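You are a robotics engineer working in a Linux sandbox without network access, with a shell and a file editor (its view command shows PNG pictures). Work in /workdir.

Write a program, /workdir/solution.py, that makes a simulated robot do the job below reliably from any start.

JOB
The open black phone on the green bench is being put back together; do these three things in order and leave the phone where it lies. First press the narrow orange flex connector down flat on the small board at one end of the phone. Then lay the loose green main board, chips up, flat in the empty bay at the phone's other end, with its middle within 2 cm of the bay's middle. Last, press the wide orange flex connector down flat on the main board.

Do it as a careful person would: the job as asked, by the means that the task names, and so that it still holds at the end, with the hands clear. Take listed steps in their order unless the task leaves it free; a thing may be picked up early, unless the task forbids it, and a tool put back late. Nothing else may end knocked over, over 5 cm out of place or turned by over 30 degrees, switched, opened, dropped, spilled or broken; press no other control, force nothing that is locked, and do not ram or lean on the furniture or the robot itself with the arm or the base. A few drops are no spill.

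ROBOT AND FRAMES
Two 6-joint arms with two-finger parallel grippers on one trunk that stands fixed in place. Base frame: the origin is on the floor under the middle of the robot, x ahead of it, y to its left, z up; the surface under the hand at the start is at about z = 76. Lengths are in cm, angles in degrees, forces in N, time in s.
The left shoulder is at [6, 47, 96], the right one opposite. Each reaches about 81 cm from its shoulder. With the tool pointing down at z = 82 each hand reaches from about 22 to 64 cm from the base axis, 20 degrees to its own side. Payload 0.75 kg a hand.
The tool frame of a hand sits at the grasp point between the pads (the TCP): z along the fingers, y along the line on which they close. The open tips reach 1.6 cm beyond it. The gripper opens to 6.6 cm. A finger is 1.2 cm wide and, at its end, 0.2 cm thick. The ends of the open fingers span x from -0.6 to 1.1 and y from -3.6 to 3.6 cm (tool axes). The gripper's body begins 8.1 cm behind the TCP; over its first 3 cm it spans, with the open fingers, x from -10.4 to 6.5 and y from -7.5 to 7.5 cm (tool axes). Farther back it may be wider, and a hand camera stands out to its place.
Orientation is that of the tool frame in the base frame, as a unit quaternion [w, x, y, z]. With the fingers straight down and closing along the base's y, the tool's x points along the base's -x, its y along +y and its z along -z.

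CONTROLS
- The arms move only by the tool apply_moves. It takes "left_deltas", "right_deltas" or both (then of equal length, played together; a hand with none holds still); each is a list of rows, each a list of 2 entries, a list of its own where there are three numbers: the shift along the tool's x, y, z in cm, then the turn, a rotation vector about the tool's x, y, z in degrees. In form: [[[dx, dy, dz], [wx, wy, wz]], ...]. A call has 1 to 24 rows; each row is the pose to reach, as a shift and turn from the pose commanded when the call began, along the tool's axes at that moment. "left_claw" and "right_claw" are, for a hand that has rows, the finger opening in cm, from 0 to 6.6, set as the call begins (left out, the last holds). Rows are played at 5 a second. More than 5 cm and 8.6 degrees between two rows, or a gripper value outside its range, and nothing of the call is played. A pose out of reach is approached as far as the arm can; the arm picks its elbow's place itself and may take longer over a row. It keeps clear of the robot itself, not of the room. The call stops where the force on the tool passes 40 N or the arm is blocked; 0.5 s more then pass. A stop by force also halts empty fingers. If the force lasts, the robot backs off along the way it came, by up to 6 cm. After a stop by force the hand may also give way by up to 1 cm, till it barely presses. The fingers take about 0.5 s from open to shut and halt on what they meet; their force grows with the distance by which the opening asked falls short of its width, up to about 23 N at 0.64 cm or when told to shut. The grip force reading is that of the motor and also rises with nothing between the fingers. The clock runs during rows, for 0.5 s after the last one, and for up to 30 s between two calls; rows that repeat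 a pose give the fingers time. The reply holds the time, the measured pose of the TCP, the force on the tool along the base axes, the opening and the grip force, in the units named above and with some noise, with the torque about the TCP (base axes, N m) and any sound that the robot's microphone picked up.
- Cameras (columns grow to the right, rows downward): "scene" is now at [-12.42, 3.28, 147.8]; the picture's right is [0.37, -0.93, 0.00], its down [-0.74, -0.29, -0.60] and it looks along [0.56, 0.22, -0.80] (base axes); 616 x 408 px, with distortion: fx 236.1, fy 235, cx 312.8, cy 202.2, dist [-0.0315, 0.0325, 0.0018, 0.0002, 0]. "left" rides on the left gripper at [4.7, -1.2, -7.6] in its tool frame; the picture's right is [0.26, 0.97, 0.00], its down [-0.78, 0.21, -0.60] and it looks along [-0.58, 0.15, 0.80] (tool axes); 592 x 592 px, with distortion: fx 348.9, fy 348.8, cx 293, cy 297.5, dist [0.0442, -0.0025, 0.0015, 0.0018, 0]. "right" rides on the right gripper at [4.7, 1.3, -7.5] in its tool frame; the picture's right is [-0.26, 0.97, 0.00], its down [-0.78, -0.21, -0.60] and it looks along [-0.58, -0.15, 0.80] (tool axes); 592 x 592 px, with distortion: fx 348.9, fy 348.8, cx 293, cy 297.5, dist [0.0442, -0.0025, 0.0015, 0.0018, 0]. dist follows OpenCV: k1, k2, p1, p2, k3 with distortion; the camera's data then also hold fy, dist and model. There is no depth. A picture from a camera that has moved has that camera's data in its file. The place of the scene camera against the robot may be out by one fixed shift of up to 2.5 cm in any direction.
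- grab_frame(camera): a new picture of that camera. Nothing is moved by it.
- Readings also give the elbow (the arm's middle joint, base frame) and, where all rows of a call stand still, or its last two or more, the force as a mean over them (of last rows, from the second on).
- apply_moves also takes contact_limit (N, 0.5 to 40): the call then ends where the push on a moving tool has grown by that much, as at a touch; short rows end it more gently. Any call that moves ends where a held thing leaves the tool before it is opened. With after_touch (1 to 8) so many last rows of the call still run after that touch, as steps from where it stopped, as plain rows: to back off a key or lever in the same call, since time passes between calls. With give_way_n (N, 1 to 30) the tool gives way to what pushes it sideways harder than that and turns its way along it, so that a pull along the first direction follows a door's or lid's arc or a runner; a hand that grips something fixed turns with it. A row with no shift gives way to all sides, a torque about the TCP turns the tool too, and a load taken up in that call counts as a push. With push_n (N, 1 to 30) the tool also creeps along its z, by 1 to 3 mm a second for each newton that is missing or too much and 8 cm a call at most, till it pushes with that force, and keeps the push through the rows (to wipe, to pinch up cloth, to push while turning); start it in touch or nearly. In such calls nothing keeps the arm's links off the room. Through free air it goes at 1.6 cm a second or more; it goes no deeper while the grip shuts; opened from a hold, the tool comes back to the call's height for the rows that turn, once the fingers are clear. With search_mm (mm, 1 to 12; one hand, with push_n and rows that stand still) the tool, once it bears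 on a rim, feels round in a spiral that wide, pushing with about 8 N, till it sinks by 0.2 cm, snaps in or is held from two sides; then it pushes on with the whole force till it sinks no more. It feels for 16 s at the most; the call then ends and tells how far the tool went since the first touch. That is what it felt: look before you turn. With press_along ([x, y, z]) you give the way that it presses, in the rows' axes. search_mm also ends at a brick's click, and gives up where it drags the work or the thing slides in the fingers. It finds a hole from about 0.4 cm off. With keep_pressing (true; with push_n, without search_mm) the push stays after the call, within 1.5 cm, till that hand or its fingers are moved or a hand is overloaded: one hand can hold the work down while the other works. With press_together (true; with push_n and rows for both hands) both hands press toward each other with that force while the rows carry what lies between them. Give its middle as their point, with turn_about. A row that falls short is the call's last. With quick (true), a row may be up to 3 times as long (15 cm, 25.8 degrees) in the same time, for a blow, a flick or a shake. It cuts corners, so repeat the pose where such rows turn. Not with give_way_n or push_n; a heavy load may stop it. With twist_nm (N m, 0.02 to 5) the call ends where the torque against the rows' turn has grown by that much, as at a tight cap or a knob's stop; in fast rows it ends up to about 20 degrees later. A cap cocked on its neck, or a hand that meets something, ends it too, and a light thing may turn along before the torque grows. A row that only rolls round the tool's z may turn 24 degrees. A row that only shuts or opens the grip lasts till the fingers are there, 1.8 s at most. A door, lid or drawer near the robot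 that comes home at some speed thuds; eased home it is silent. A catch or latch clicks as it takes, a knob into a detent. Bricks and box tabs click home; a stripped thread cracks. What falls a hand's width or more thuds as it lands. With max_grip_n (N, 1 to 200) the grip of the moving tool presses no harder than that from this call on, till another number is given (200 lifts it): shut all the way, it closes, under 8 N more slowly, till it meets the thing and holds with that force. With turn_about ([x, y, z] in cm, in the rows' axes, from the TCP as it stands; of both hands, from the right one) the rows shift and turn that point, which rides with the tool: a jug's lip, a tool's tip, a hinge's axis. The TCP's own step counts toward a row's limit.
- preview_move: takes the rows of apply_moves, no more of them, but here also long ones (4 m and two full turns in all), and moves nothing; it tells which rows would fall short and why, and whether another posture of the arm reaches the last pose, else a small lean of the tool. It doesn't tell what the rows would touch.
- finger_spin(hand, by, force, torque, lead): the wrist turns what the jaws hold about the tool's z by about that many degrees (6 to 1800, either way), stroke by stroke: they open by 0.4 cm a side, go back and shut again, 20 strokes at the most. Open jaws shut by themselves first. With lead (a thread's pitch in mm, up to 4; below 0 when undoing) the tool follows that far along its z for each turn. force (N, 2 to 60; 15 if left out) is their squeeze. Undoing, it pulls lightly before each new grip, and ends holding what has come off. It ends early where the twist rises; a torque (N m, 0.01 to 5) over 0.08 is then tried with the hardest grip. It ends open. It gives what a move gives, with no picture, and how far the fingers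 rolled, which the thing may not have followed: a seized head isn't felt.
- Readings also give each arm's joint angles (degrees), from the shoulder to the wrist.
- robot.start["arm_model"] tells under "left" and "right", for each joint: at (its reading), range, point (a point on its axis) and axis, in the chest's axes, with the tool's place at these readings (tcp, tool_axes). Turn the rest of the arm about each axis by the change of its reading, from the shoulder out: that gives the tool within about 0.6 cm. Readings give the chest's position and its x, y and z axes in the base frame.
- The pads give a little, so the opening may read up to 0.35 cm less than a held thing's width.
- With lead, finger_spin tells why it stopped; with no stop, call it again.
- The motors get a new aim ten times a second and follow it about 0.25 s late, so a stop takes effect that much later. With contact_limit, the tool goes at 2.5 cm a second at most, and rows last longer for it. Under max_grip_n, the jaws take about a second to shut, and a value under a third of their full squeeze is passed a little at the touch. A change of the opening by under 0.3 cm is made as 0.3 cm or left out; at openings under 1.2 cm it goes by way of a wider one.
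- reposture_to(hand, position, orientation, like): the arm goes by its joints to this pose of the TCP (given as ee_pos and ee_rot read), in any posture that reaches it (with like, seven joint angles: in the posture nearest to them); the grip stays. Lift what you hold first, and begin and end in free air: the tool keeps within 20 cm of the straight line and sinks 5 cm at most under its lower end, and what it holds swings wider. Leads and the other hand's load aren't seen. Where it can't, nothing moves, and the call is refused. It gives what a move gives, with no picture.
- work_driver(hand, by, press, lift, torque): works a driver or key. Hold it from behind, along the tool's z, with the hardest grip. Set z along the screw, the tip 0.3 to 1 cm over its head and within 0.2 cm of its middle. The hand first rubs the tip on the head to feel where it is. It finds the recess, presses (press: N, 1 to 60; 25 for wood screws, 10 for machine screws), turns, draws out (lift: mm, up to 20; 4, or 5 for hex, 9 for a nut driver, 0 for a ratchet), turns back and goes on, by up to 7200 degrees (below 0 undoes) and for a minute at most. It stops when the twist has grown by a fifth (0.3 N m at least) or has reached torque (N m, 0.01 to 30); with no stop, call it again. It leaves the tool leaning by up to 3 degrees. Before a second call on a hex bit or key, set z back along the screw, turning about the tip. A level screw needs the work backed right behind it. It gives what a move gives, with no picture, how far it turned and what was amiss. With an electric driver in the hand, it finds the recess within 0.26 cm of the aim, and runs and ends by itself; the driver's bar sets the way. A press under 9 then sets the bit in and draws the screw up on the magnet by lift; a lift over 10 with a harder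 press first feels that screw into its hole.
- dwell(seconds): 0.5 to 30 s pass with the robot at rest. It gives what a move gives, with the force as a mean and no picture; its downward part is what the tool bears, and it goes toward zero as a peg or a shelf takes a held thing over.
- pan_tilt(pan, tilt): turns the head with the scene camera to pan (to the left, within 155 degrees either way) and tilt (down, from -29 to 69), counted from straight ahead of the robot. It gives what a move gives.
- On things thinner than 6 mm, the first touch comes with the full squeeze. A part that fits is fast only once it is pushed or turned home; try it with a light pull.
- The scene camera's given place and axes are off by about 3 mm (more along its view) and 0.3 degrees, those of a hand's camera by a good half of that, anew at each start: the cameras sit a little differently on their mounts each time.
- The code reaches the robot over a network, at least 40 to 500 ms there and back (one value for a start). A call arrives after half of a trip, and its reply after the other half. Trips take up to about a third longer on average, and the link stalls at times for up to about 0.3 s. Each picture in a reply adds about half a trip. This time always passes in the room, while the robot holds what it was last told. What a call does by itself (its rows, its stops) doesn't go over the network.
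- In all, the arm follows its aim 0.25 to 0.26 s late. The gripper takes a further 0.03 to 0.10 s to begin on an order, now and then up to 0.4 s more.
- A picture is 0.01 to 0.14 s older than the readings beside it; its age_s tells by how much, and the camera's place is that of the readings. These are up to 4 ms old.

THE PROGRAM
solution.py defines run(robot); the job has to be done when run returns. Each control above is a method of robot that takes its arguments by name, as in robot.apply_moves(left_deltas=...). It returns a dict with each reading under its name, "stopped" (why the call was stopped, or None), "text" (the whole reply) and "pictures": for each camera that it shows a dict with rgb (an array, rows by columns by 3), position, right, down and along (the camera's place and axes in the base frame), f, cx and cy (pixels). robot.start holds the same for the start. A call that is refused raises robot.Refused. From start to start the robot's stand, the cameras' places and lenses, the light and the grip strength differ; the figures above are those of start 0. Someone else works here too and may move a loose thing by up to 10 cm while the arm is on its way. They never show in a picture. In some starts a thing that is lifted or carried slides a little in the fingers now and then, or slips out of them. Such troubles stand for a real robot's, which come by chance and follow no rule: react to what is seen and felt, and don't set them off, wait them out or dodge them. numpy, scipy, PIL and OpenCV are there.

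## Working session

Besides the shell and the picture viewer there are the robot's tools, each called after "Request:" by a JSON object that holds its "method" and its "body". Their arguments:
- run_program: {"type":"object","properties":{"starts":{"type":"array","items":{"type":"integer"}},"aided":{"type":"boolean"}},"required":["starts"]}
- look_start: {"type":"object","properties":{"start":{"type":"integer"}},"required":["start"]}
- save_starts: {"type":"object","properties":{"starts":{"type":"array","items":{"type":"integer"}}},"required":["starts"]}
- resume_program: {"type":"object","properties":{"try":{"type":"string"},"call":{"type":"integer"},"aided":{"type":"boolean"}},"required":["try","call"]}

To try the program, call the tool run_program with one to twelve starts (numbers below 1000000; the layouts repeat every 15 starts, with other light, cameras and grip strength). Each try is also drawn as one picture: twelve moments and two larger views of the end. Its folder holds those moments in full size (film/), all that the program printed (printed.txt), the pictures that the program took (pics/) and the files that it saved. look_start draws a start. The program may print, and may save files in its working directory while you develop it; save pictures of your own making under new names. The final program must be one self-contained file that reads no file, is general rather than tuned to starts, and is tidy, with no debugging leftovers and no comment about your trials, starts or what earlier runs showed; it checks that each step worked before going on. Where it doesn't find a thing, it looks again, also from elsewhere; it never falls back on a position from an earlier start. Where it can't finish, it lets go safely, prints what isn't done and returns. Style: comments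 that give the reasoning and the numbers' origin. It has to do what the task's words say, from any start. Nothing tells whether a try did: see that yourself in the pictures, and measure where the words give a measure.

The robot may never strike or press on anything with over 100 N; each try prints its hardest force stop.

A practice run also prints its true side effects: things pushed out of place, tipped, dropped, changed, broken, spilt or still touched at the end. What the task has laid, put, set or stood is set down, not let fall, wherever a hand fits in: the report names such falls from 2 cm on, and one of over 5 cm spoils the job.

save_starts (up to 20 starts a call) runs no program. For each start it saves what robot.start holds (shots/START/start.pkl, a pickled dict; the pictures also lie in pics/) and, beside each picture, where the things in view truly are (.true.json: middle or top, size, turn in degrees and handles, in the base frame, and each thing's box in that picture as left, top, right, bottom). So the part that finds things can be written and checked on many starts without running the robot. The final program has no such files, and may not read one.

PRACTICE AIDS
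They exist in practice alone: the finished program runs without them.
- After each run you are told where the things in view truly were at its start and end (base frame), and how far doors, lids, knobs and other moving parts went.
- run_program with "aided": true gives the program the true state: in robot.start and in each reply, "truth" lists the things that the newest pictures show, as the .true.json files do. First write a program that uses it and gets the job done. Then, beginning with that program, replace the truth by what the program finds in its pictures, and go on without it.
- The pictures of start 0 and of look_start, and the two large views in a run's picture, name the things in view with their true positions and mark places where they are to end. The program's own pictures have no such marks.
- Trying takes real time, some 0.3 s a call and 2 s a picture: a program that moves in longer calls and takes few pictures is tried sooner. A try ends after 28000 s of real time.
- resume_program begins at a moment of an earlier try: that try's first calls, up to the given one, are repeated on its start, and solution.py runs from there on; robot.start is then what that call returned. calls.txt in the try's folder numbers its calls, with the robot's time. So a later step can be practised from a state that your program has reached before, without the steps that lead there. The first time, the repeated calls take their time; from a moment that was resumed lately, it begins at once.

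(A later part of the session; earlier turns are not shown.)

Request:
{"method": "run_program", "body": {"starts": [35,36,37,38,39,40,41,42,43,44,45,46], "aided": false}}

```text
start 35: the program ran to its end; ended at 124 s after 85 calls; force stops 0; side effects: none; picture: runs/040_start35/film.png
truly, at the start (base frame, cm): narrow flex connector middle [39.0, -8.5, 76.8], turned to 22.0 degrees (shut 0.0, open 100.0); main board middle [37.0, 14.0, 77.4], turned -90.0 degrees; main board bay top [38.0, 3.6, 76.3], turned -89.0 degrees; wide flex connector middle [38.1, 1.7, 76.9], turned to 24.0 degrees (shut 0.0, open 100.0); charging board middle [37.4, -9.1, 76.5], turned -90.0 degrees; warmer switch middle [56.1, -14.8, 79.8], turned to -11.0 degrees (shut -11.0, open 11.0); warmer dial middle [55.5, -9.5, 79.8], turned to 0.0 degrees (shut 0.0, open 270.0); flux jar lid middle [50.0, -27.0, 78.8], turned -90.0 degrees; open black phone middle [38.0, -2.0, 76.4], turned -90.0 degrees; power key middle [41.9, -0.1, 76.4], slid to -0.0 (shut 0.0, open 0.1); flux jar middle [50.0, -27.0, 77.5], turned -90.0 degrees; flux swab middle [39.1, -31.0, 76.3], turned -4.0 degrees; screen warmer middle [63.0, -7.0, 80.5], turned -90.0 degrees; ceramic soldering tile middle [37.0, 14.0, 76.6], turned -90.0 degrees; bench drawer middle [46.3, -4.2, 65.9], slid to 0.0 (shut 0.0, open 32.0); alcohol dabber pot middle [48.5, 22.5, 78.6], turned -90.0 degrees
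truly, at the end (base frame, cm): narrow flex connector middle [38.8, -8.5, 76.6], turned to 1.5 degrees (shut 0.0, open 100.0); main board middle [37.8, 3.7, 76.5], turned -90.0 degrees; main board bay top [37.8, 3.7, 76.3], turned -88.0 degrees; wide flex connector middle [37.9, 1.9, 76.6], turned to 1.2 degrees (shut 0.0, open 100.0); flux swab middle [39.1, -31.0, 76.3], turned -4.0 degrees; ceramic soldering tile middle [37.0, 14.0, 76.6], turned -90.0 degrees; alcohol dabber pot middle [48.5, 22.5, 78.6], turned -90.0 degrees; flux jar lid middle [50.0, -27.0, 78.8], turned -90.0 degrees; flux jar middle [50.0, -27.0, 77.5], turned -90.0 degrees; opening pick middle [48.9, 30.1, 76.1], turned 10.0 degrees; charging board middle [37.2, -9.0, 76.5], turned -90.0 degrees; opening pick middle [49.8, 33.7, 76.1], turned -40.0 degrees; opening pick middle [49.4, 37.0, 76.1], turned -90.0 degrees; screw tray middle [43.3, 44.6, 76.9], turned -90.0 degrees; warmer switch middle [56.1, -14.8, 79.8], turned to -11.0 degrees (shut -11.0, open 11.0); open black phone middle [37.8, -1.9, 76.4], turned -90.0 degrees
truly, parts that move: narrow flex connector turns from 0 (shut) to 100 (open) degrees: 22 at the start, 0.9 to 22 on the way, 1.5 at the end; wide flex connector turns from 0 (shut) to 100 (open) degrees: 24 at the start, 1.2 to 53.8 on the way, 1.2 at the end; warmer switch turns from -11 (shut) to 11 (open) degrees: -11 at the start, -11 to -11 on the way, -11 at the end; warmer dial turns from 0 (shut) to 270 (open) degrees: 0 at the start, 0 to 0 on the way, 0 at the end; power key slides from 0 (shut) to 1 (open) mm: -0 at the start, -0 to -0 on the way, -0 at the end; bench drawer slides from 0 (shut) to 320 (open) mm: 0 at the start, 0 to 0 on the way, 0 at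 the end; test button slides from 0 (shut) to 2 (open) mm: -0 at the start, -0 to -0 on the way, -0 at the end
All three steps are done.

start 36: the program ran to its end; ended at 185 s after 138 calls; force stops 0; side effects: none; picture: runs/040_start36/film.png
truly, at the start (base frame, cm): narrow flex connector middle [34.0, -8.5, 76.8], turned to 22.0 degrees (shut 0.0, open 100.0); main board middle [32.0, 14.0, 77.4], turned -90.0 degrees; main board bay top [33.0, 3.6, 76.3], turned -89.0 degrees; wide flex connector middle [33.1, 1.7, 76.9], turned to 24.0 degrees (shut 0.0, open 100.0); flux jar lid middle [45.0, -27.0, 78.8], turned -90.0 degrees; warmer switch middle [51.1, -14.8, 79.8], turned to -11.0 degrees (shut -11.0, open 11.0); warmer dial middle [50.5, -9.5, 79.8], turned to 0.0 degrees (shut 0.0, open 270.0); charging board middle [32.4, -9.1, 76.5], turned -90.0 degrees; flux jar middle [45.0, -27.0, 77.5], turned -90.0 degrees; flux swab middle [34.1, -31.0, 76.3], turned -4.0 degrees; open black phone middle [33.0, -2.0, 76.4], turned -90.0 degrees; power key middle [36.9, -0.1, 76.4], slid to -0.0 (shut 0.0, open 0.1); alcohol dabber pot middle [43.5, 22.5, 78.6], turned -90.0 degrees; screen warmer middle [58.0, -7.0, 80.5], turned -90.0 degrees; ceramic soldering tile middle [32.0, 14.0, 76.6], turned -90.0 degrees; opening pick middle [43.9, 30.1, 76.1], turned 10.0 degrees
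truly, at the end (base frame, cm): narrow flex connector middle [33.9, -8.6, 76.6], turned to 1.5 degrees (shut 0.0, open 100.0); main board middle [32.9, 3.6, 76.5], turned -88.0 degrees; main board bay top [32.9, 3.6, 76.3], turned -89.0 degrees; wide flex connector middle [33.0, 1.7, 76.6], turned to 1.3 degrees (shut 0.0, open 100.0); flux swab middle [34.1, -31.0, 76.3], turned -4.0 degrees; flux jar lid middle [45.0, -27.0, 78.8], turned -90.0 degrees; alcohol dabber pot middle [43.5, 22.5, 78.6], turned -90.0 degrees; flux jar middle [45.0, -27.0, 77.5], turned -90.0 degrees; ceramic soldering tile middle [32.1, 13.6, 76.6], turned -89.0 degrees; opening pick middle [43.9, 30.1, 76.1], turned 10.0 degrees; opening pick middle [44.8, 33.7, 76.1], turned -40.0 degrees; opening pick middle [44.4, 37.0, 76.1], turned -90.0 degrees; charging board middle [32.3, -9.2, 76.5], turned -90.0 degrees; screw tray middle [38.4, 44.5, 76.9], turned -90.0 degrees; warmer switch middle [51.1, -14.8, 79.8], turned to -11.0 degrees (shut -11.0, open 11.0); board brush middle [52.4, 30.3, 76.4], turned -10.0 degrees
truly, parts that move: narrow flex connector turns from 0 (shut) to 100 (open) degrees: 22 at the start, 0.2 to 22 on the way, 1.5 at the end; wide flex connector turns from 0 (shut) to 100 (open) degrees: 24 at the start, 1.2 to 24 on the way, 1.3 at the end; warmer switch turns from -11 (shut) to 11 (open) degrees: -11 at the start, -11 to -11 on the way, -11 at the end; warmer dial turns from 0 (shut) to 270 (open) degrees: 0 at the start, 0 to 0 on the way, 0 at the end; power key slides from 0 (shut) to 1 (open) mm: -0 at the start, -0 to -0 on the way, -0 at the end; test button slides from 0 (shut) to 2 (open) mm: -0 at the start, -0 to -0 on the way, -0 at the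 end; bench drawer slides from 0 (shut) to 320 (open) mm: 0 at the start, 0 to 0 on the way, 0 at the end
Attempt 1 to lay the main board in its bay failed: the left arm was stopped: stopped in row 8 (left hand): the held thing left the tool; the commanded pose is now the measured one.
All three steps are done.

start 37: the program ran to its end; ended at 166 s after 109 calls; force stops 0; side effects: none; picture: runs/040_start37/film.png
truly, at the start (base frame, cm): narrow flex connector middle [44.0, -8.5, 76.8], turned to 22.0 degrees (shut 0.0, open 100.0); main board middle [42.0, 14.0, 77.4], turned -90.0 degrees; main board bay top [43.0, 3.6, 76.3], turned -89.0 degrees; wide flex connector middle [43.1, 1.7, 76.9], turned to 24.0 degrees (shut 0.0, open 100.0); charging board middle [42.4, -9.1, 76.5], turned -90.0 degrees; alcohol dabber pot middle [53.5, 22.5, 78.6], turned -90.0 degrees; ceramic soldering tile middle [42.0, 14.0, 76.6], turned -90.0 degrees; open black phone middle [43.0, -2.0, 76.4], turned -90.0 degrees; opening pick middle [53.9, 30.1, 76.1], turned 10.0 degrees; opening pick middle [54.8, 33.7, 76.1], turned -40.0 degrees; opening pick middle [54.4, 37.0, 76.1], turned -90.0 degrees; flux jar lid middle [55.0, -27.0, 78.8], turned -90.0 degrees; warmer dial middle [60.5, -9.5, 79.8], turned to 0.0 degrees (shut 0.0, open 270.0); flux swab middle [44.1, -31.0, 76.3], turned -4.0 degrees; warmer switch middle [61.1, -14.8, 79.8], turned to -11.0 degrees (shut -11.0, open 11.0); screw tray middle [48.4, 44.5, 76.9], turned -90.0 degrees
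truly, at the end (base frame, cm): narrow flex connector middle [43.9, -8.7, 76.6], turned to 1.6 degrees (shut 0.0, open 100.0); main board middle [43.0, 3.4, 76.5], turned -90.0 degrees; main board bay top [43.0, 3.4, 76.3], turned -89.0 degrees; wide flex connector middle [43.1, 1.6, 76.6], turned to 1.2 degrees (shut 0.0, open 100.0); flux swab middle [44.1, -31.0, 76.3], turned -4.0 degrees; ceramic soldering tile middle [42.1, 14.3, 76.6], turned -92.0 degrees; charging board middle [42.3, -9.3, 76.5], turned -90.0 degrees; alcohol dabber pot middle [53.5, 22.5, 78.6], turned -90.0 degrees; flux jar lid middle [55.0, -27.0, 78.8], turned -90.0 degrees; flux jar middle [55.0, -27.0, 77.5], turned -90.0 degrees; opening pick middle [53.9, 30.1, 76.1], turned 10.0 degrees; screw tray middle [48.4, 44.5, 76.9], turned -90.0 degrees; opening pick middle [54.4, 37.0, 76.1], turned -90.0 degrees; open black phone middle [43.0, -2.2, 76.4], turned -90.0 degrees; warmer switch middle [61.1, -14.8, 79.8], turned to -11.0 degrees (shut -11.0, open 11.0); power key middle [46.9, -0.3, 76.4], slid to -0.0 (shut 0.0, open 0.1)
truly, parts that move: narrow flex connector turns from 0 (shut) to 100 (open) degrees: 22 at the start, 0.7 to 22 on the way, 1.6 at the end; wide flex connector turns from 0 (shut) to 100 (open) degrees: 24 at the start, 1.1 to 58.1 on the way, 1.2 at the end; warmer dial turns from 0 (shut) to 270 (open) degrees: 0 at the start, 0 to 0 on the way, 0 at the end; warmer switch turns from -11 (shut) to 11 (open) degrees: -11 at the start, -11 to -11 on the way, -11 at the end; bench drawer slides from 0 (shut) to 320 (open) mm: 0 at the start, 0 to 0 on the way, 0 at the end; test button slides from 0 (shut) to 2 (open) mm: -0 at the start, -0 to -0 on the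 way, -0 at the end; power key slides from 0 (shut) to 1 (open) mm: -0 at the start, -0 to -0 on the way, -0 at the end
All three steps are done.

start 38: the program ran to its end; ended at 174 s after 122 calls; force stops 0; side effects: none; picture: runs/040_start38/film.png
truly, at the start (base frame, cm): narrow flex connector middle [39.0, -8.5, 76.8], turned to 22.0 degrees (shut 0.0, open 100.0); main board middle [37.0, 14.0, 77.4], turned -90.0 degrees; main board bay top [38.0, 3.6, 76.3], turned -89.0 degrees; wide flex connector middle [38.1, 1.7, 76.9], turned to 24.0 degrees (shut 0.0, open 100.0); charging board middle [37.4, -9.1, 76.5], turned -90.0 degrees; open black phone middle [38.0, -2.0, 76.4], turned -90.0 degrees; alcohol dabber pot middle [48.5, 22.5, 78.6], turned -90.0 degrees; ceramic soldering tile middle [37.0, 14.0, 76.6], turned -90.0 degrees; warmer dial middle [55.5, -9.5, 79.8], turned to 0.0 degrees (shut 0.0, open 270.0); warmer switch middle [56.1, -14.8, 79.8], turned to -11.0 degrees (shut -11.0, open 11.0); opening pick middle [48.9, 30.1, 76.1], turned 10.0 degrees; flux jar lid middle [50.0, -27.0, 78.8], turned -90.0 degrees; opening pick middle [49.8, 33.7, 76.1], turned -40.0 degrees; flux swab middle [39.1, -31.0, 76.3], turned -4.0 degrees; flux jar middle [50.0, -27.0, 77.5], turned -90.0 degrees; opening pick middle [49.4, 37.0, 76.1], turned -90.0 degrees
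truly, at the end (base frame, cm): narrow flex connector middle [39.0, -8.6, 76.6], turned to 1.6 degrees (shut 0.0, open 100.0); main board middle [38.1, 3.6, 76.5], turned -91.0 degrees; main board bay top [38.1, 3.6, 76.3], turned -89.0 degrees; wide flex connector middle [38.2, 1.7, 76.6], turned to 1.2 degrees (shut 0.0, open 100.0); flux swab middle [39.1, -31.0, 76.3], turned -4.0 degrees; ceramic soldering tile middle [37.0, 14.0, 76.6], turned -90.0 degrees; flux jar lid middle [50.0, -27.0, 78.8], turned -90.0 degrees; alcohol dabber pot middle [48.5, 22.5, 78.6], turned -90.0 degrees; flux jar middle [50.0, -27.0, 77.5], turned -90.0 degrees; opening pick middle [48.9, 30.1, 76.1], turned 10.0 degrees; charging board middle [37.4, -9.1, 76.5], turned -91.0 degrees; opening pick middle [49.8, 33.7, 76.1], turned -40.0 degrees; opening pick middle [49.4, 37.0, 76.1], turned -90.0 degrees; screw tray middle [43.4, 44.5, 76.9], turned -90.0 degrees; warmer switch middle [56.1, -14.8, 79.8], turned to -11.0 degrees (shut -11.0, open 11.0); open black phone middle [38.0, -2.0, 76.4], turned -91.0 degrees
truly, parts that move: narrow flex connector turns from 0 (shut) to 100 (open) degrees: 22 at the start, 1.2 to 22 on the way, 1.6 at the end; wide flex connector turns from 0 (shut) to 100 (open) degrees: 24 at the start, 1.2 to 58.2 on the way, 1.2 at the end; warmer dial turns from 0 (shut) to 270 (open) degrees: 0 at the start, 0 to 0 on the way, 0 at the end; warmer switch turns from -11 (shut) to 11 (open) degrees: -11 at the start, -11 to -11 on the way, -11 at the end; bench drawer slides from 0 (shut) to 320 (open) mm: 0 at the start, 0 to 0 on the way, 0 at the end; test button slides from 0 (shut) to 2 (open) mm: -0 at the start, -0 to -0 on the way, -0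 at the end; power key slides from 0 (shut) to 1 (open) mm: -0 at the start, -0 to -0 on the way, -0 at the end
All three steps are done.

start 39: the program ran to its end; ended at 159 s after 105 calls; force stops 0; side effects: none; picture: runs/040_start39/film.png
truly, at the start (base frame, cm): main board middle [32.0, 14.0, 77.4], turned -90.0 degrees; main board bay top [33.0, 3.6, 76.3], turned -89.0 degrees; wide flex connector middle [33.1, 1.7, 76.9], turned to 24.0 degrees (shut 0.0, open 100.0); warmer dial middle [50.5, -9.5, 79.8], turned to 0.0 degrees (shut 0.0, open 270.0); warmer switch middle [51.1, -14.8, 79.8], turned to -11.0 degrees (shut -11.0, open 11.0); charging board middle [32.4, -9.1, 76.5], turned -90.0 degrees; power key middle [36.9, -0.1, 76.4], slid to -0.0 (shut 0.0, open 0.1); open black phone middle [33.0, -2.0, 76.4], turned -90.0 degrees; screen warmer middle [58.0, -7.0, 80.5], turned -90.0 degrees; flux jar lid middle [45.0, -27.0, 78.8], turned -90.0 degrees; alcohol dabber pot middle [43.5, 22.5, 78.6], turned -90.0 degrees; flux jar middle [45.0, -27.0, 77.5], turned -90.0 degrees; ceramic soldering tile middle [32.0, 14.0, 76.6], turned -90.0 degrees; opening pick middle [43.9, 30.1, 76.1], turned 10.0 degrees; flux swab middle [34.1, -31.0, 76.3], turned -4.0 degrees; opening pick middle [44.8, 33.7, 76.1], turned -40.0 degrees
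truly, at the end (base frame, cm): narrow flex connector middle [34.1, -8.6, 76.6], turned to 1.6 degrees (shut 0.0, open 100.0); main board middle [33.0, 3.6, 76.5], turned -90.0 degrees; main board bay top [33.0, 3.6, 76.3], turned -88.0 degrees; wide flex connector middle [33.1, 1.7, 76.6], turned to 1.2 degrees (shut 0.0, open 100.0); flux swab middle [34.1, -31.0, 76.3], turned -4.0 degrees; flux jar lid middle [45.0, -27.0, 78.8], turned -90.0 degrees; alcohol dabber pot middle [43.5, 22.5, 78.6], turned -90.0 degrees; flux jar middle [45.0, -27.0, 77.5], turned -90.0 degrees; ceramic soldering tile middle [32.0, 13.6, 76.6], turned -89.0 degrees; opening pick middle [43.9, 30.1, 76.1], turned 10.0 degrees; opening pick middle [44.8, 33.7, 76.1], turned -40.0 degrees; opening pick middle [44.4, 37.0, 76.1], turned -90.0 degrees; charging board middle [32.5, -9.1, 76.5], turned -90.0 degrees; screw tray middle [38.3, 44.6, 76.9], turned -90.0 degrees; warmer switch middle [51.1, -14.8, 79.8], turned to -11.0 degrees (shut -11.0, open 11.0); board brush middle [52.4, 30.3, 76.4], turned -10.0 degrees
truly, parts that move: wide flex connector turns from 0 (shut) to 100 (open) degrees: 24 at the start, 1.2 to 62.1 on the way, 1.2 at the end; warmer dial turns from 0 (shut) to 270 (open) degrees: 0 at the start, 0 to 0 on the way, 0 at the end; warmer switch turns from -11 (shut) to 11 (open) degrees: -11 at the start, -11 to -11 on the way, -11 at the end; power key slides from 0 (shut) to 1 (open) mm: -0 at the start, -0 to -0 on the way, -0 at the end; test button slides from 0 (shut) to 2 (open) mm: -0 at the start, -0 to -0 on the way, -0 at the end; bench drawer slides from 0 (shut) to 320 (open) mm: 0 at the start, 0 to 0 on the way, 0 at the end; narrow flex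 connector turns from 0 (shut) to 100 (open) degrees: 22 at the start, 0.7 to 22 on the way, 1.6 at the end
Attempt 1 to lay the main board in its bay failed: the left arm was stopped: stopped in row 10 (left hand): the held thing left the tool; the commanded pose is now the measured one.
All three steps are done.

start 40: the program ran to its end; ended at 152 s after 123 calls; force stops 0; side effects: none; picture: runs/040_start40/film.png
truly, at the start (base frame, cm): narrow flex connector middle [44.0, -8.5, 76.8], turned to 22.0 degrees (shut 0.0, open 100.0); main board middle [42.0, 14.0, 77.4], turned -90.0 degrees; main board bay top [43.0, 3.6, 76.3], turned -89.0 degrees; wide flex connector middle [43.1, 1.7, 76.9], turned to 24.0 degrees (shut 0.0, open 100.0); ceramic soldering tile middle [42.0, 14.0, 76.6], turned -90.0 degrees; charging board middle [42.4, -9.1, 76.5], turned -90.0 degrees; alcohol dabber pot middle [53.5, 22.5, 78.6], turned -90.0 degrees; open black phone middle [43.0, -2.0, 76.4], turned -90.0 degrees; flux swab middle [44.1, -31.0, 76.3], turned -4.0 degrees; flux jar lid middle [55.0, -27.0, 78.8], turned -90.0 degrees; flux jar middle [55.0, -27.0, 77.5], turned -90.0 degrees; warmer switch middle [61.1, -14.8, 79.8], turned to -11.0 degrees (shut -11.0, open 11.0); opening pick middle [53.9, 30.1, 76.1], turned 10.0 degrees; warmer dial middle [60.5, -9.5, 79.8], turned to 0.0 degrees (shut 0.0, open 270.0); opening pick middle [54.8, 33.7, 76.1], turned -40.0 degrees; test button middle [64.2, 12.1, 78.0], slid to -0.0 (shut 0.0, open 0.2)
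truly, at the end (base frame, cm): main board middle [43.0, 3.6, 76.5], turned -90.0 degrees; main board bay top [43.0, 3.6, 76.3], turned -88.0 degrees; wide flex connector middle [43.1, 1.7, 76.6], turned to 1.3 degrees (shut 0.0, open 100.0); flux swab middle [44.1, -31.0, 76.3], turned -4.0 degrees; ceramic soldering tile middle [42.1, 13.9, 76.6], turned -90.0 degrees; alcohol dabber pot middle [53.5, 22.5, 78.6], turned -90.0 degrees; charging board middle [42.4, -9.2, 76.5], turned -90.0 degrees; flux jar lid middle [55.0, -27.0, 78.8], turned -90.0 degrees; opening pick middle [53.9, 30.1, 76.1], turned 10.0 degrees; flux jar middle [55.0, -27.0, 77.5], turned -90.0 degrees; screw tray middle [48.4, 44.5, 76.9], turned -90.0 degrees; open black phone middle [43.0, -2.0, 76.4], turned -90.0 degrees; warmer switch middle [61.1, -14.8, 79.8], turned to -11.0 degrees (shut -11.0, open 11.0); power key middle [46.8, -0.1, 76.4], slid to -0.0 (shut 0.0, open 0.1); insulating tape roll middle [50.1, 53.1, 76.8], turned -90.0 degrees; board brush middle [62.4, 30.3, 76.4], turned -10.0 degrees
truly, parts that move: narrow flex connector turns from 0 (shut) to 100 (open) degrees: 22 at the start, 0.9 to 22 on the way, 1.6 at the end; wide flex connector turns from 0 (shut) to 100 (open) degrees: 24 at the start, 1.2 to 53.5 on the way, 1.3 at the end; warmer switch turns from -11 (shut) to 11 (open) degrees: -11 at the start, -11 to -11 on the way, -11 at the end; warmer dial turns from 0 (shut) to 270 (open) degrees: 0 at the start, 0 to 0 on the way, 0 at the end; test button slides from 0 (shut) to 2 (open) mm: -0 at the start, -0 to -0 on the way, -0 at the end; bench drawer slides from 0 (shut) to 320 (open) mm: 0 at the start, 0 to 0 on the way, 0 at the end; power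 key slides from 0 (shut) to 1 (open) mm: -0 at the start, -0 to -0 on the way, -0 at the end
All three steps are done.

start 41: the program ran to its end; ended at 173 s after 108 calls; force stops 0; side effects: none; picture: runs/040_start41/film.png
truly, at the start (base frame, cm): narrow flex connector middle [39.0, -8.5, 76.8], turned to 22.0 degrees (shut 0.0, open 100.0); main board middle [37.0, 14.0, 77.4], turned -90.0 degrees; main board bay top [38.0, 3.6, 76.3], turned -89.0 degrees; wide flex connector middle [38.1, 1.7, 76.9], turned to 24.0 degrees (shut 0.0, open 100.0); ceramic soldering tile middle [37.0, 14.0, 76.6], turned -90.0 degrees; alcohol dabber pot middle [48.5, 22.5, 78.6], turned -90.0 degrees; charging board middle [37.4, -9.1, 76.5], turned -90.0 degrees; open black phone middle [38.0, -2.0, 76.4], turned -90.0 degrees; opening pick middle [48.9, 30.1, 76.1], turned 10.0 degrees; opening pick middle [49.8, 33.7, 76.1], turned -40.0 degrees; test button middle [59.2, 12.1, 78.0], slid to -0.0 (shut 0.0, open 0.2); warmer dial middle [55.5, -9.5, 79.8], turned to 0.0 degrees (shut 0.0, open 270.0); warmer switch middle [56.1, -14.8, 79.8], turned to -11.0 degrees (shut -11.0, open 11.0); opening pick middle [49.4, 37.0, 76.1], turned -90.0 degrees; flux jar lid middle [50.0, -27.0, 78.8], turned -90.0 degrees; board brush middle [57.4, 30.3, 76.4], turned -10.0 degrees
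truly, at the end (base frame, cm): narrow flex connector middle [38.9, -8.2, 76.6], turned to 1.6 degrees (shut 0.0, open 100.0); main board middle [37.9, 4.0, 76.5], turned -90.0 degrees; main board bay top [37.9, 4.0, 76.3], turned -89.0 degrees; wide flex connector middle [38.0, 2.1, 76.6], turned to 1.2 degrees (shut 0.0, open 100.0); flux swab middle [39.1, -31.0, 76.3], turned -4.0 degrees; ceramic soldering tile middle [37.1, 13.8, 76.6], turned -90.0 degrees; flux jar lid middle [50.0, -27.0, 78.8], turned -90.0 degrees; alcohol dabber pot middle [48.5, 22.5, 78.6], turned -90.0 degrees; flux jar middle [50.0, -27.0, 77.5], turned -90.0 degrees; opening pick middle [48.9, 30.1, 76.1], turned 10.0 degrees; charging board middle [37.3, -8.8, 76.5], turned -90.0 degrees; opening pick middle [49.8, 33.7, 76.1], turned -40.0 degrees; opening pick middle [49.4, 37.0, 76.1], turned -90.0 degrees; screw tray middle [43.4, 44.5, 76.9], turned -90.0 degrees; warmer switch middle [56.1, -14.8, 79.8], turned to -11.0 degrees (shut -11.0, open 11.0); open black phone middle [37.9, -1.6, 76.4], turned -90.0 degrees
truly, parts that move: narrow flex connector turns from 0 (shut) to 100 (open) degrees: 22 at the start, 0.9 to 22 on the way, 1.6 at the end; wide flex connector turns from 0 (shut) to 100 (open) degrees: 24 at the start, 1.2 to 74.7 on the way, 1.2 at the end; test button slides from 0 (shut) to 2 (open) mm: -0 at the start, -0 to -0 on the way, -0 at the end; warmer dial turns from 0 (shut) to 270 (open) degrees: 0 at the start, 0 to 0 on the way, 0 at the end; warmer switch turns from -11 (shut) to 11 (open) degrees: -11 at the start, -11 to -11 on the way, -11 at the end; bench drawer slides from 0 (shut) to 320 (open) mm: 0 at the start, 0 to 0 on the way, 0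 at the end; power key slides from 0 (shut) to 1 (open) mm: -0 at the start, -0 to -0 on the way, -0 at the end
Attempt 1 to lay the main board in its bay failed: the left arm was stopped: stopped in row 10 (left hand): the held thing left the tool; the commanded pose is now the measured one.
All three steps are done.

start 42: the program ran to its end; ended at 149 s after 120 calls; force stops 0; side effects: none; picture: runs/040_start42/film.png
truly, at the start (base frame, cm): narrow flex connector middle [39.0, -8.5, 76.8], turned to 22.0 degrees (shut 0.0, open 100.0); main board middle [37.0, 14.0, 77.4], turned -90.0 degrees; main board bay top [38.0, 3.6, 76.3], turned -89.0 degrees; wide flex connector middle [38.1, 1.7, 76.9], turned to 24.0 degrees (shut 0.0, open 100.0); charging board middle [37.4, -9.1, 76.5], turned -90.0 degrees; open black phone middle [38.0, -2.0, 76.4], turned -90.0 degrees; warmer dial middle [55.5, -9.5, 79.8], turned to 0.0 degrees (shut 0.0, open 270.0); warmer switch middle [56.1, -14.8, 79.8], turned to -11.0 degrees (shut -11.0, open 11.0); power key middle [41.9, -0.1, 76.4], slid to -0.0 (shut 0.0, open 0.1); flux jar lid middle [50.0, -27.0, 78.8], turned -90.0 degrees; flux jar middle [50.0, -27.0, 77.5], turned -90.0 degrees; flux swab middle [39.1, -31.0, 76.3], turned -4.0 degrees; screen warmer middle [63.0, -7.0, 80.5], turned -90.0 degrees; ceramic soldering tile middle [37.0, 14.0, 76.6], turned -90.0 degrees; bench drawer middle [46.3, -4.2, 65.9], slid to 0.0 (shut 0.0, open 32.0); alcohol dabber pot middle [48.5, 22.5, 78.6], turned -90.0 degrees
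truly, at the end (base frame, cm): narrow flex connector middle [39.1, -8.5, 76.6], turned to 1.6 degrees (shut 0.0, open 100.0); main board middle [38.3, 3.7, 76.5], turned -91.0 degrees; main board bay top [38.3, 3.7, 76.3], turned -89.0 degrees; wide flex connector middle [38.3, 1.8, 76.6], turned to 1.2 degrees (shut 0.0, open 100.0); flux swab middle [39.1, -31.0, 76.3], turned -4.0 degrees; ceramic soldering tile middle [37.0, 14.0, 76.6], turned -90.0 degrees; flux jar lid middle [50.0, -27.0, 78.8], turned -90.0 degrees; alcohol dabber pot middle [48.5, 22.5, 78.6], turned -90.0 degrees; flux jar middle [50.0, -27.0, 77.5], turned -90.0 degrees; opening pick middle [48.9, 30.1, 76.1], turned 10.0 degrees; charging board middle [37.4, -9.0, 76.5], turned -91.0 degrees; opening pick middle [49.8, 33.7, 76.1], turned -40.0 degrees; opening pick middle [49.4, 37.0, 76.1], turned -90.0 degrees; screw tray middle [43.4, 44.5, 76.9], turned -90.0 degrees; warmer switch middle [56.1, -14.8, 79.8], turned to -11.0 degrees (shut -11.0, open 11.0); open black phone middle [38.2, -1.9, 76.4], turned -91.0 degrees
truly, parts that move: narrow flex connector turns from 0 (shut) to 100 (open) degrees: 22 at the start, 1.1 to 22 on the way, 1.6 at the end; wide flex connector turns from 0 (shut) to 100 (open) degrees: 24 at the start, 1.1 to 63.6 on the way, 1.2 at the end; warmer dial turns from 0 (shut) to 270 (open) degrees: 0 at the start, 0 to 0 on the way, 0 at the end; warmer switch turns from -11 (shut) to 11 (open) degrees: -11 at the start, -11 to -11 on the way, -11 at the end; power key slides from 0 (shut) to 1 (open) mm: -0 at the start, -0 to -0 on the way, -0 at the end; bench drawer slides from 0 (shut) to 320 (open) mm: 0 at the start, 0 to 0 on the way, 0 at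 the end; test button slides from 0 (shut) to 2 (open) mm: -0 at the start, -0 to -0 on the way, -0 at the end
All three steps are done.

start 43: the program ran to its end; ended at 185 s after 111 calls; force stops 0; side effects: none; picture: runs/040_start43/film.png
truly, at the start (base frame, cm): narrow flex connector middle [39.0, -8.5, 76.8], turned to 22.0 degrees (shut 0.0, open 100.0); main board middle [37.0, 14.0, 77.4], turned -90.0 degrees; main board bay top [38.0, 3.6, 76.3], turned -89.0 degrees; wide flex connector middle [38.1, 1.7, 76.9], turned to 24.0 degrees (shut 0.0, open 100.0); charging board middle [37.4, -9.1, 76.5], turned -90.0 degrees; open black phone middle [38.0, -2.0, 76.4], turned -90.0 degrees; ceramic soldering tile middle [37.0, 14.0, 76.6], turned -90.0 degrees; warmer dial middle [55.5, -9.5, 79.8], turned to 0.0 degrees (shut 0.0, open 270.0); warmer switch middle [56.1, -14.8, 79.8], turned to -11.0 degrees (shut -11.0, open 11.0); flux jar lid middle [50.0, -27.0, 78.8], turned -90.0 degrees; flux swab middle [39.1, -31.0, 76.3], turned -4.0 degrees; alcohol dabber pot middle [48.5, 22.5, 78.6], turned -90.0 degrees; flux jar middle [50.0, -27.0, 77.5], turned -90.0 degrees; screen warmer middle [63.0, -7.0, 80.5], turned -90.0 degrees; bench drawer middle [46.3, -4.2, 65.9], slid to 0.0 (shut 0.0, open 32.0); opening pick middle [48.9, 30.1, 76.1], turned 10.0 degrees
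truly, at the end (base frame, cm): narrow flex connector middle [39.1, -8.3, 76.6], turned to 1.6 degrees (shut 0.0, open 100.0); main board middle [38.0, 3.8, 76.5], turned -89.0 degrees; main board bay top [38.0, 3.8, 76.3], turned -88.0 degrees; wide flex connector middle [38.1, 2.0, 76.6], turned to 1.2 degrees (shut 0.0, open 100.0); flux swab middle [39.1, -31.0, 76.3], turned -4.0 degrees; alcohol dabber pot middle [48.5, 22.5, 78.6], turned -90.0 degrees; flux jar lid middle [50.0, -27.0, 78.8], turned -90.0 degrees; ceramic soldering tile middle [37.1, 12.9, 76.6], turned -89.0 degrees; flux jar middle [50.0, -27.0, 77.5], turned -90.0 degrees; opening pick middle [48.9, 30.1, 76.1], turned 10.0 degrees; charging board middle [37.5, -8.9, 76.5], turned -89.0 degrees; opening pick middle [49.8, 33.7, 76.1], turned -40.0 degrees; opening pick middle [49.4, 37.0, 76.1], turned -90.0 degrees; screw tray middle [43.3, 44.6, 76.9], turned -90.0 degrees; warmer switch middle [56.1, -14.8, 79.8], turned to -11.0 degrees (shut -11.0, open 11.0); open black phone middle [38.1, -1.8, 76.4], turned -89.0 degrees
truly, parts that move: narrow flex connector turns from 0 (shut) to 100 (open) degrees: 22 at the start, 0.9 to 22 on the way, 1.6 at the end; wide flex connector turns from 0 (shut) to 100 (open) degrees: 24 at the start, 1.1 to 74.3 on the way, 1.2 at the end; warmer dial turns from 0 (shut) to 270 (open) degrees: 0 at the start, 0 to 0 on the way, 0 at the end; warmer switch turns from -11 (shut) to 11 (open) degrees: -11 at the start, -11 to -11 on the way, -11 at the end; bench drawer slides from 0 (shut) to 320 (open) mm: 0 at the start, 0 to 0 on the way, 0 at the end; test button slides from 0 (shut) to 2 (open) mm: -0 at the start, -0 to -0 on the way, -0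 at the end; power key slides from 0 (shut) to 1 (open) mm: -0 at the start, -0 to -0 on the way, -0 at the end
Attempt 1 to lay the main board in its bay failed: the left arm was stopped: stopped in row 10 (left hand): the held thing left the tool; the commanded pose is now the measured one.
All three steps are done.

start 44: the program ran to its end; ended at 244 s after 167 calls; force stops 0; side effects: none; picture: runs/040_start44/film.png
truly, at the start (base frame, cm): narrow flex connector middle [39.0, -8.5, 76.8], turned to 22.0 degrees (shut 0.0, open 100.0); main board middle [37.0, 14.0, 77.4], turned -90.0 degrees; main board bay top [38.0, 3.6, 76.3], turned -89.0 degrees; wide flex connector middle [38.1, 1.7, 76.9], turned to 24.0 degrees (shut 0.0, open 100.0); charging board middle [37.4, -9.1, 76.5], turned -90.0 degrees; open black phone middle [38.0, -2.0, 76.4], turned -90.0 degrees; ceramic soldering tile middle [37.0, 14.0, 76.6], turned -90.0 degrees; warmer dial middle [55.5, -9.5, 79.8], turned to 0.0 degrees (shut 0.0, open 270.0); warmer switch middle [56.1, -14.8, 79.8], turned to -11.0 degrees (shut -11.0, open 11.0); flux jar lid middle [50.0, -27.0, 78.8], turned -90.0 degrees; alcohol dabber pot middle [48.5, 22.5, 78.6], turned -90.0 degrees; flux swab middle [39.1, -31.0, 76.3], turned -4.0 degrees; flux jar middle [50.0, -27.0, 77.5], turned -90.0 degrees; screen warmer middle [63.0, -7.0, 80.5], turned -90.0 degrees; opening pick middle [48.9, 30.1, 76.1], turned 10.0 degrees; bench drawer middle [46.3, -4.2, 65.9], slid to 0.0 (shut 0.0, open 32.0)
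truly, at the end (base frame, cm): narrow flex connector middle [39.0, -8.4, 76.6], turned to 1.6 degrees (shut 0.0, open 100.0); main board middle [38.0, 3.8, 76.5], turned -90.0 degrees; main board bay top [38.0, 3.8, 76.3], turned -88.0 degrees; wide flex connector middle [38.1, 2.0, 76.6], turned to 1.3 degrees (shut 0.0, open 100.0); flux swab middle [39.1, -31.0, 76.3], turned -4.0 degrees; ceramic soldering tile middle [36.9, 14.1, 76.6], turned -90.0 degrees; alcohol dabber pot middle [48.5, 22.5, 78.6], turned -90.0 degrees; flux jar lid middle [50.0, -27.0, 78.8], turned -90.0 degrees; flux jar middle [50.0, -27.0, 77.5], turned -90.0 degrees; opening pick middle [48.9, 30.1, 76.1], turned 10.0 degrees; charging board middle [37.4, -8.9, 76.5], turned -90.0 degrees; opening pick middle [49.8, 33.7, 76.1], turned -40.0 degrees; opening pick middle [49.4, 37.0, 76.1], turned -90.0 degrees; screw tray middle [43.3, 44.6, 76.9], turned -90.0 degrees; warmer switch middle [56.1, -14.8, 79.8], turned to -11.0 degrees (shut -11.0, open 11.0); open black phone middle [38.0, -1.8, 76.4], turned -90.0 degrees
truly, parts that move: narrow flex connector turns from 0 (shut) to 100 (open) degrees: 22 at the start, 0.4 to 22 on the way, 1.6 at the end; wide flex connector turns from 0 (shut) to 100 (open) degrees: 24 at the start, 1.2 to 70.6 on the way, 1.3 at the end; warmer dial turns from 0 (shut) to 270 (open) degrees: 0 at the start, 0 to 0 on the way, 0 at the end; warmer switch turns from -11 (shut) to 11 (open) degrees: -11 at the start, -11 to -11 on the way, -11 at the end; bench drawer slides from 0 (shut) to 320 (open) mm: 0 at the start, 0 to 0 on the way, 0 at the end; power key slides from 0 (shut) to 1 (open) mm: -0 at the start, -0 to -0 on the way, -0 at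 the end; test button slides from 0 (shut) to 2 (open) mm: -0 at the start, -0 to -0 on the way, -0 at the end
All three steps are done.

start 45: the program ran to its end; ended at 139 s after 96 calls; force stops 0; side effects: none; picture: runs/040_start45/film.png
truly, at the start (base frame, cm): narrow flex connector middle [34.0, -8.5, 76.8], turned to 22.0 degrees (shut 0.0, open 100.0); main board middle [32.0, 14.0, 77.4], turned -90.0 degrees; main board bay top [33.0, 3.6, 76.3], turned -89.0 degrees; wide flex connector middle [33.1, 1.7, 76.9], turned to 24.0 degrees (shut 0.0, open 100.0); flux jar lid middle [45.0, -27.0, 78.8], turned -90.0 degrees; warmer switch middle [51.1, -14.8, 79.8], turned to -11.0 degrees (shut -11.0, open 11.0); warmer dial middle [50.5, -9.5, 79.8], turned to 0.0 degrees (shut 0.0, open 270.0); charging board middle [32.4, -9.1, 76.5], turned -90.0 degrees; flux jar middle [45.0, -27.0, 77.5], turned -90.0 degrees; flux swab middle [34.1, -31.0, 76.3], turned -4.0 degrees; open black phone middle [33.0, -2.0, 76.4], turned -90.0 degrees; ceramic soldering tile middle [32.0, 14.0, 76.6], turned -90.0 degrees; power key middle [36.9, -0.1, 76.4], slid to -0.0 (shut 0.0, open 0.1); screen warmer middle [58.0, -7.0, 80.5], turned -90.0 degrees; alcohol dabber pot middle [43.5, 22.5, 78.6], turned -90.0 degrees; screen warmer plug middle [64.0, -28.8, 86.5], turned 180.0 degrees
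truly, at the end (base frame, cm): narrow flex connector middle [34.0, -8.7, 76.6], turned to 1.6 degrees (shut 0.0, open 100.0); main board middle [33.0, 3.5, 76.5], turned -90.0 degrees; main board bay top [33.0, 3.5, 76.3], turned -89.0 degrees; wide flex connector middle [33.1, 1.6, 76.6], turned to 1.2 degrees (shut 0.0, open 100.0); flux swab middle [34.1, -31.0, 76.3], turned -4.0 degrees; flux jar lid middle [45.0, -27.0, 78.8], turned -90.0 degrees; alcohol dabber pot middle [43.5, 22.5, 78.6], turned -90.0 degrees; flux jar middle [45.0, -27.0, 77.5], turned -90.0 degrees; ceramic soldering tile middle [32.0, 14.0, 76.6], turned -90.0 degrees; opening pick middle [43.9, 30.1, 76.1], turned 10.0 degrees; opening pick middle [44.8, 33.7, 76.1], turned -40.0 degrees; opening pick middle [44.4, 37.0, 76.1], turned -90.0 degrees; charging board middle [32.4, -9.2, 76.5], turned -90.0 degrees; screw tray middle [38.4, 44.5, 76.9], turned -90.0 degrees; warmer switch middle [51.1, -14.8, 79.8], turned to -11.0 degrees (shut -11.0, open 11.0); board brush middle [52.4, 30.3, 76.4], turned -10.0 degrees
truly, parts that move: narrow flex connector turns from 0 (shut) to 100 (open) degrees: 22 at the start, 0.8 to 22 on the way, 1.6 at the end; wide flex connector turns from 0 (shut) to 100 (open) degrees: 24 at the start, 1.2 to 55.4 on the way, 1.2 at the end; warmer switch turns from -11 (shut) to 11 (open) degrees: -11 at the start, -11 to -11 on the way, -11 at the end; warmer dial turns from 0 (shut) to 270 (open) degrees: 0 at the start, 0 to 0 on the way, 0 at the end; power key slides from 0 (shut) to 1 (open) mm: -0 at the start, -0 to -0 on the way, -0 at the end; bench drawer slides from 0 (shut) to 320 (open) mm: 0 at the start, 0 to 0 on the way, 0 at the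 end; test button slides from 0 (shut) to 2 (open) mm: -0 at the start, -0 to -0 on the way, -0 at the end
All three steps are done.

start 46: the program ran to its end; ended at 181 s after 105 calls; force stops 0; side effects: none; picture: runs/040_start46/film.png
truly, at the start (base frame, cm): narrow flex connector middle [44.0, -8.5, 76.8], turned to 22.0 degrees (shut 0.0, open 100.0); main board middle [42.0, 14.0, 77.4], turned -90.0 degrees; main board bay top [43.0, 3.6, 76.3], turned -89.0 degrees; wide flex connector middle [43.1, 1.7, 76.9], turned to 24.0 degrees (shut 0.0, open 100.0); ceramic soldering tile middle [42.0, 14.0, 76.6], turned -90.0 degrees; charging board middle [42.4, -9.1, 76.5], turned -90.0 degrees; alcohol dabber pot middle [53.5, 22.5, 78.6], turned -90.0 degrees; open black phone middle [43.0, -2.0, 76.4], turned -90.0 degrees; opening pick middle [53.9, 30.1, 76.1], turned 10.0 degrees; opening pick middle [54.8, 33.7, 76.1], turned -40.0 degrees; opening pick middle [54.4, 37.0, 76.1], turned -90.0 degrees; flux swab middle [44.1, -31.0, 76.3], turned -4.0 degrees; warmer dial middle [60.5, -9.5, 79.8], turned to 0.0 degrees (shut 0.0, open 270.0); screw tray middle [48.4, 44.5, 76.9], turned -90.0 degrees; flux jar lid middle [55.0, -27.0, 78.8], turned -90.0 degrees; warmer switch middle [61.1, -14.8, 79.8], turned to -11.0 degrees (shut -11.0, open 11.0)
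truly, at the end (base frame, cm): narrow flex connector middle [43.9, -8.4, 76.6], turned to 1.6 degrees (shut 0.0, open 100.0); main board middle [42.9, 3.8, 76.5], turned -90.0 degrees; main board bay top [42.9, 3.8, 76.3], turned -88.0 degrees; wide flex connector middle [43.0, 2.0, 76.6], turned to 1.3 degrees (shut 0.0, open 100.0); flux swab middle [44.1, -31.0, 76.3], turned -4.0 degrees; ceramic soldering tile middle [42.0, 14.0, 76.6], turned -90.0 degrees; alcohol dabber pot middle [53.5, 22.5, 78.6], turned -90.0 degrees; charging board middle [42.3, -8.9, 76.5], turned -90.0 degrees; flux jar lid middle [55.0, -27.0, 78.8], turned -90.0 degrees; opening pick middle [53.9, 30.1, 76.1], turned 10.0 degrees; flux jar middle [55.0, -27.0, 77.5], turned -90.0 degrees; screw tray middle [48.4, 44.5, 76.9], turned -90.0 degrees; open black phone middle [42.9, -1.8, 76.4], turned -90.0 degrees; warmer switch middle [61.1, -14.8, 79.8], turned to -11.0 degrees (shut -11.0, open 11.0); power key middle [46.8, 0.1, 76.4], slid to -0.0 (shut 0.0, open 0.1); board brush middle [62.4, 30.3, 76.4], turned -10.0 degrees
truly, parts that move: narrow flex connector turns from 0 (shut) to 100 (open) degrees: 22 at the start, 1.2 to 22 on the way, 1.6 at the end; wide flex connector turns from 0 (shut) to 100 (open) degrees: 24 at the start, 1.2 to 69.2 on the way, 1.3 at the end; warmer dial turns from 0 (shut) to 270 (open) degrees: 0 at the start, 0 to 0 on the way, 0 at the end; warmer switch turns from -11 (shut) to 11 (open) degrees: -11 at the start, -11 to -11 on the way, -11 at the end; bench drawer slides from 0 (shut) to 320 (open) mm: 0 at the start, 0 to 0 on the way, 0 at the end; test button slides from 0 (shut) to 2 (open) mm: -0 at the start, -0 to -0 on the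 way, -0 at the end; power key slides from 0 (shut) to 1 (open) mm: -0 at the start, -0 to -0 on the way, -0 at the end
All three steps are done.
```

```bash
cd /workdir && cp solution.py dev/solution_v1.py && ls runs/040_start36 runs/040_start36/film && ls runs/040_start36/pics | head -5 && ls runs/040_start36/pics | wc -l && for s in 36 39 41 43; do echo == $s; grep -n -i "left the tool\|stopped" runs/040_start$s/calls.txt | cut -c1-300; done; head -5 runs/040_start36/calls.txt | cut -c1-300
```

```text
runs/040_start36:
calls.txt
film
film.png
pics
printed.txt
solution.py

runs/040_start36/film:
00_0s.png
01_17s.png
02_39s.png
03_50s.png
04_68s.png
05_80s.png
06_99s.png
07_112s.png
08_125s.png
09_142s.png
10_170s.png
11_185s.png
000_left.json
000_left.png
000_right.json
000_right.png
000_scene.json
86
== 36
== 39
== 41
== 43
1 9.8 s apply_moves
2 12.0 s apply_moves
3 17.4 s apply_moves
4 19.0 s apply_moves
5 19.1 s grab_frame
```

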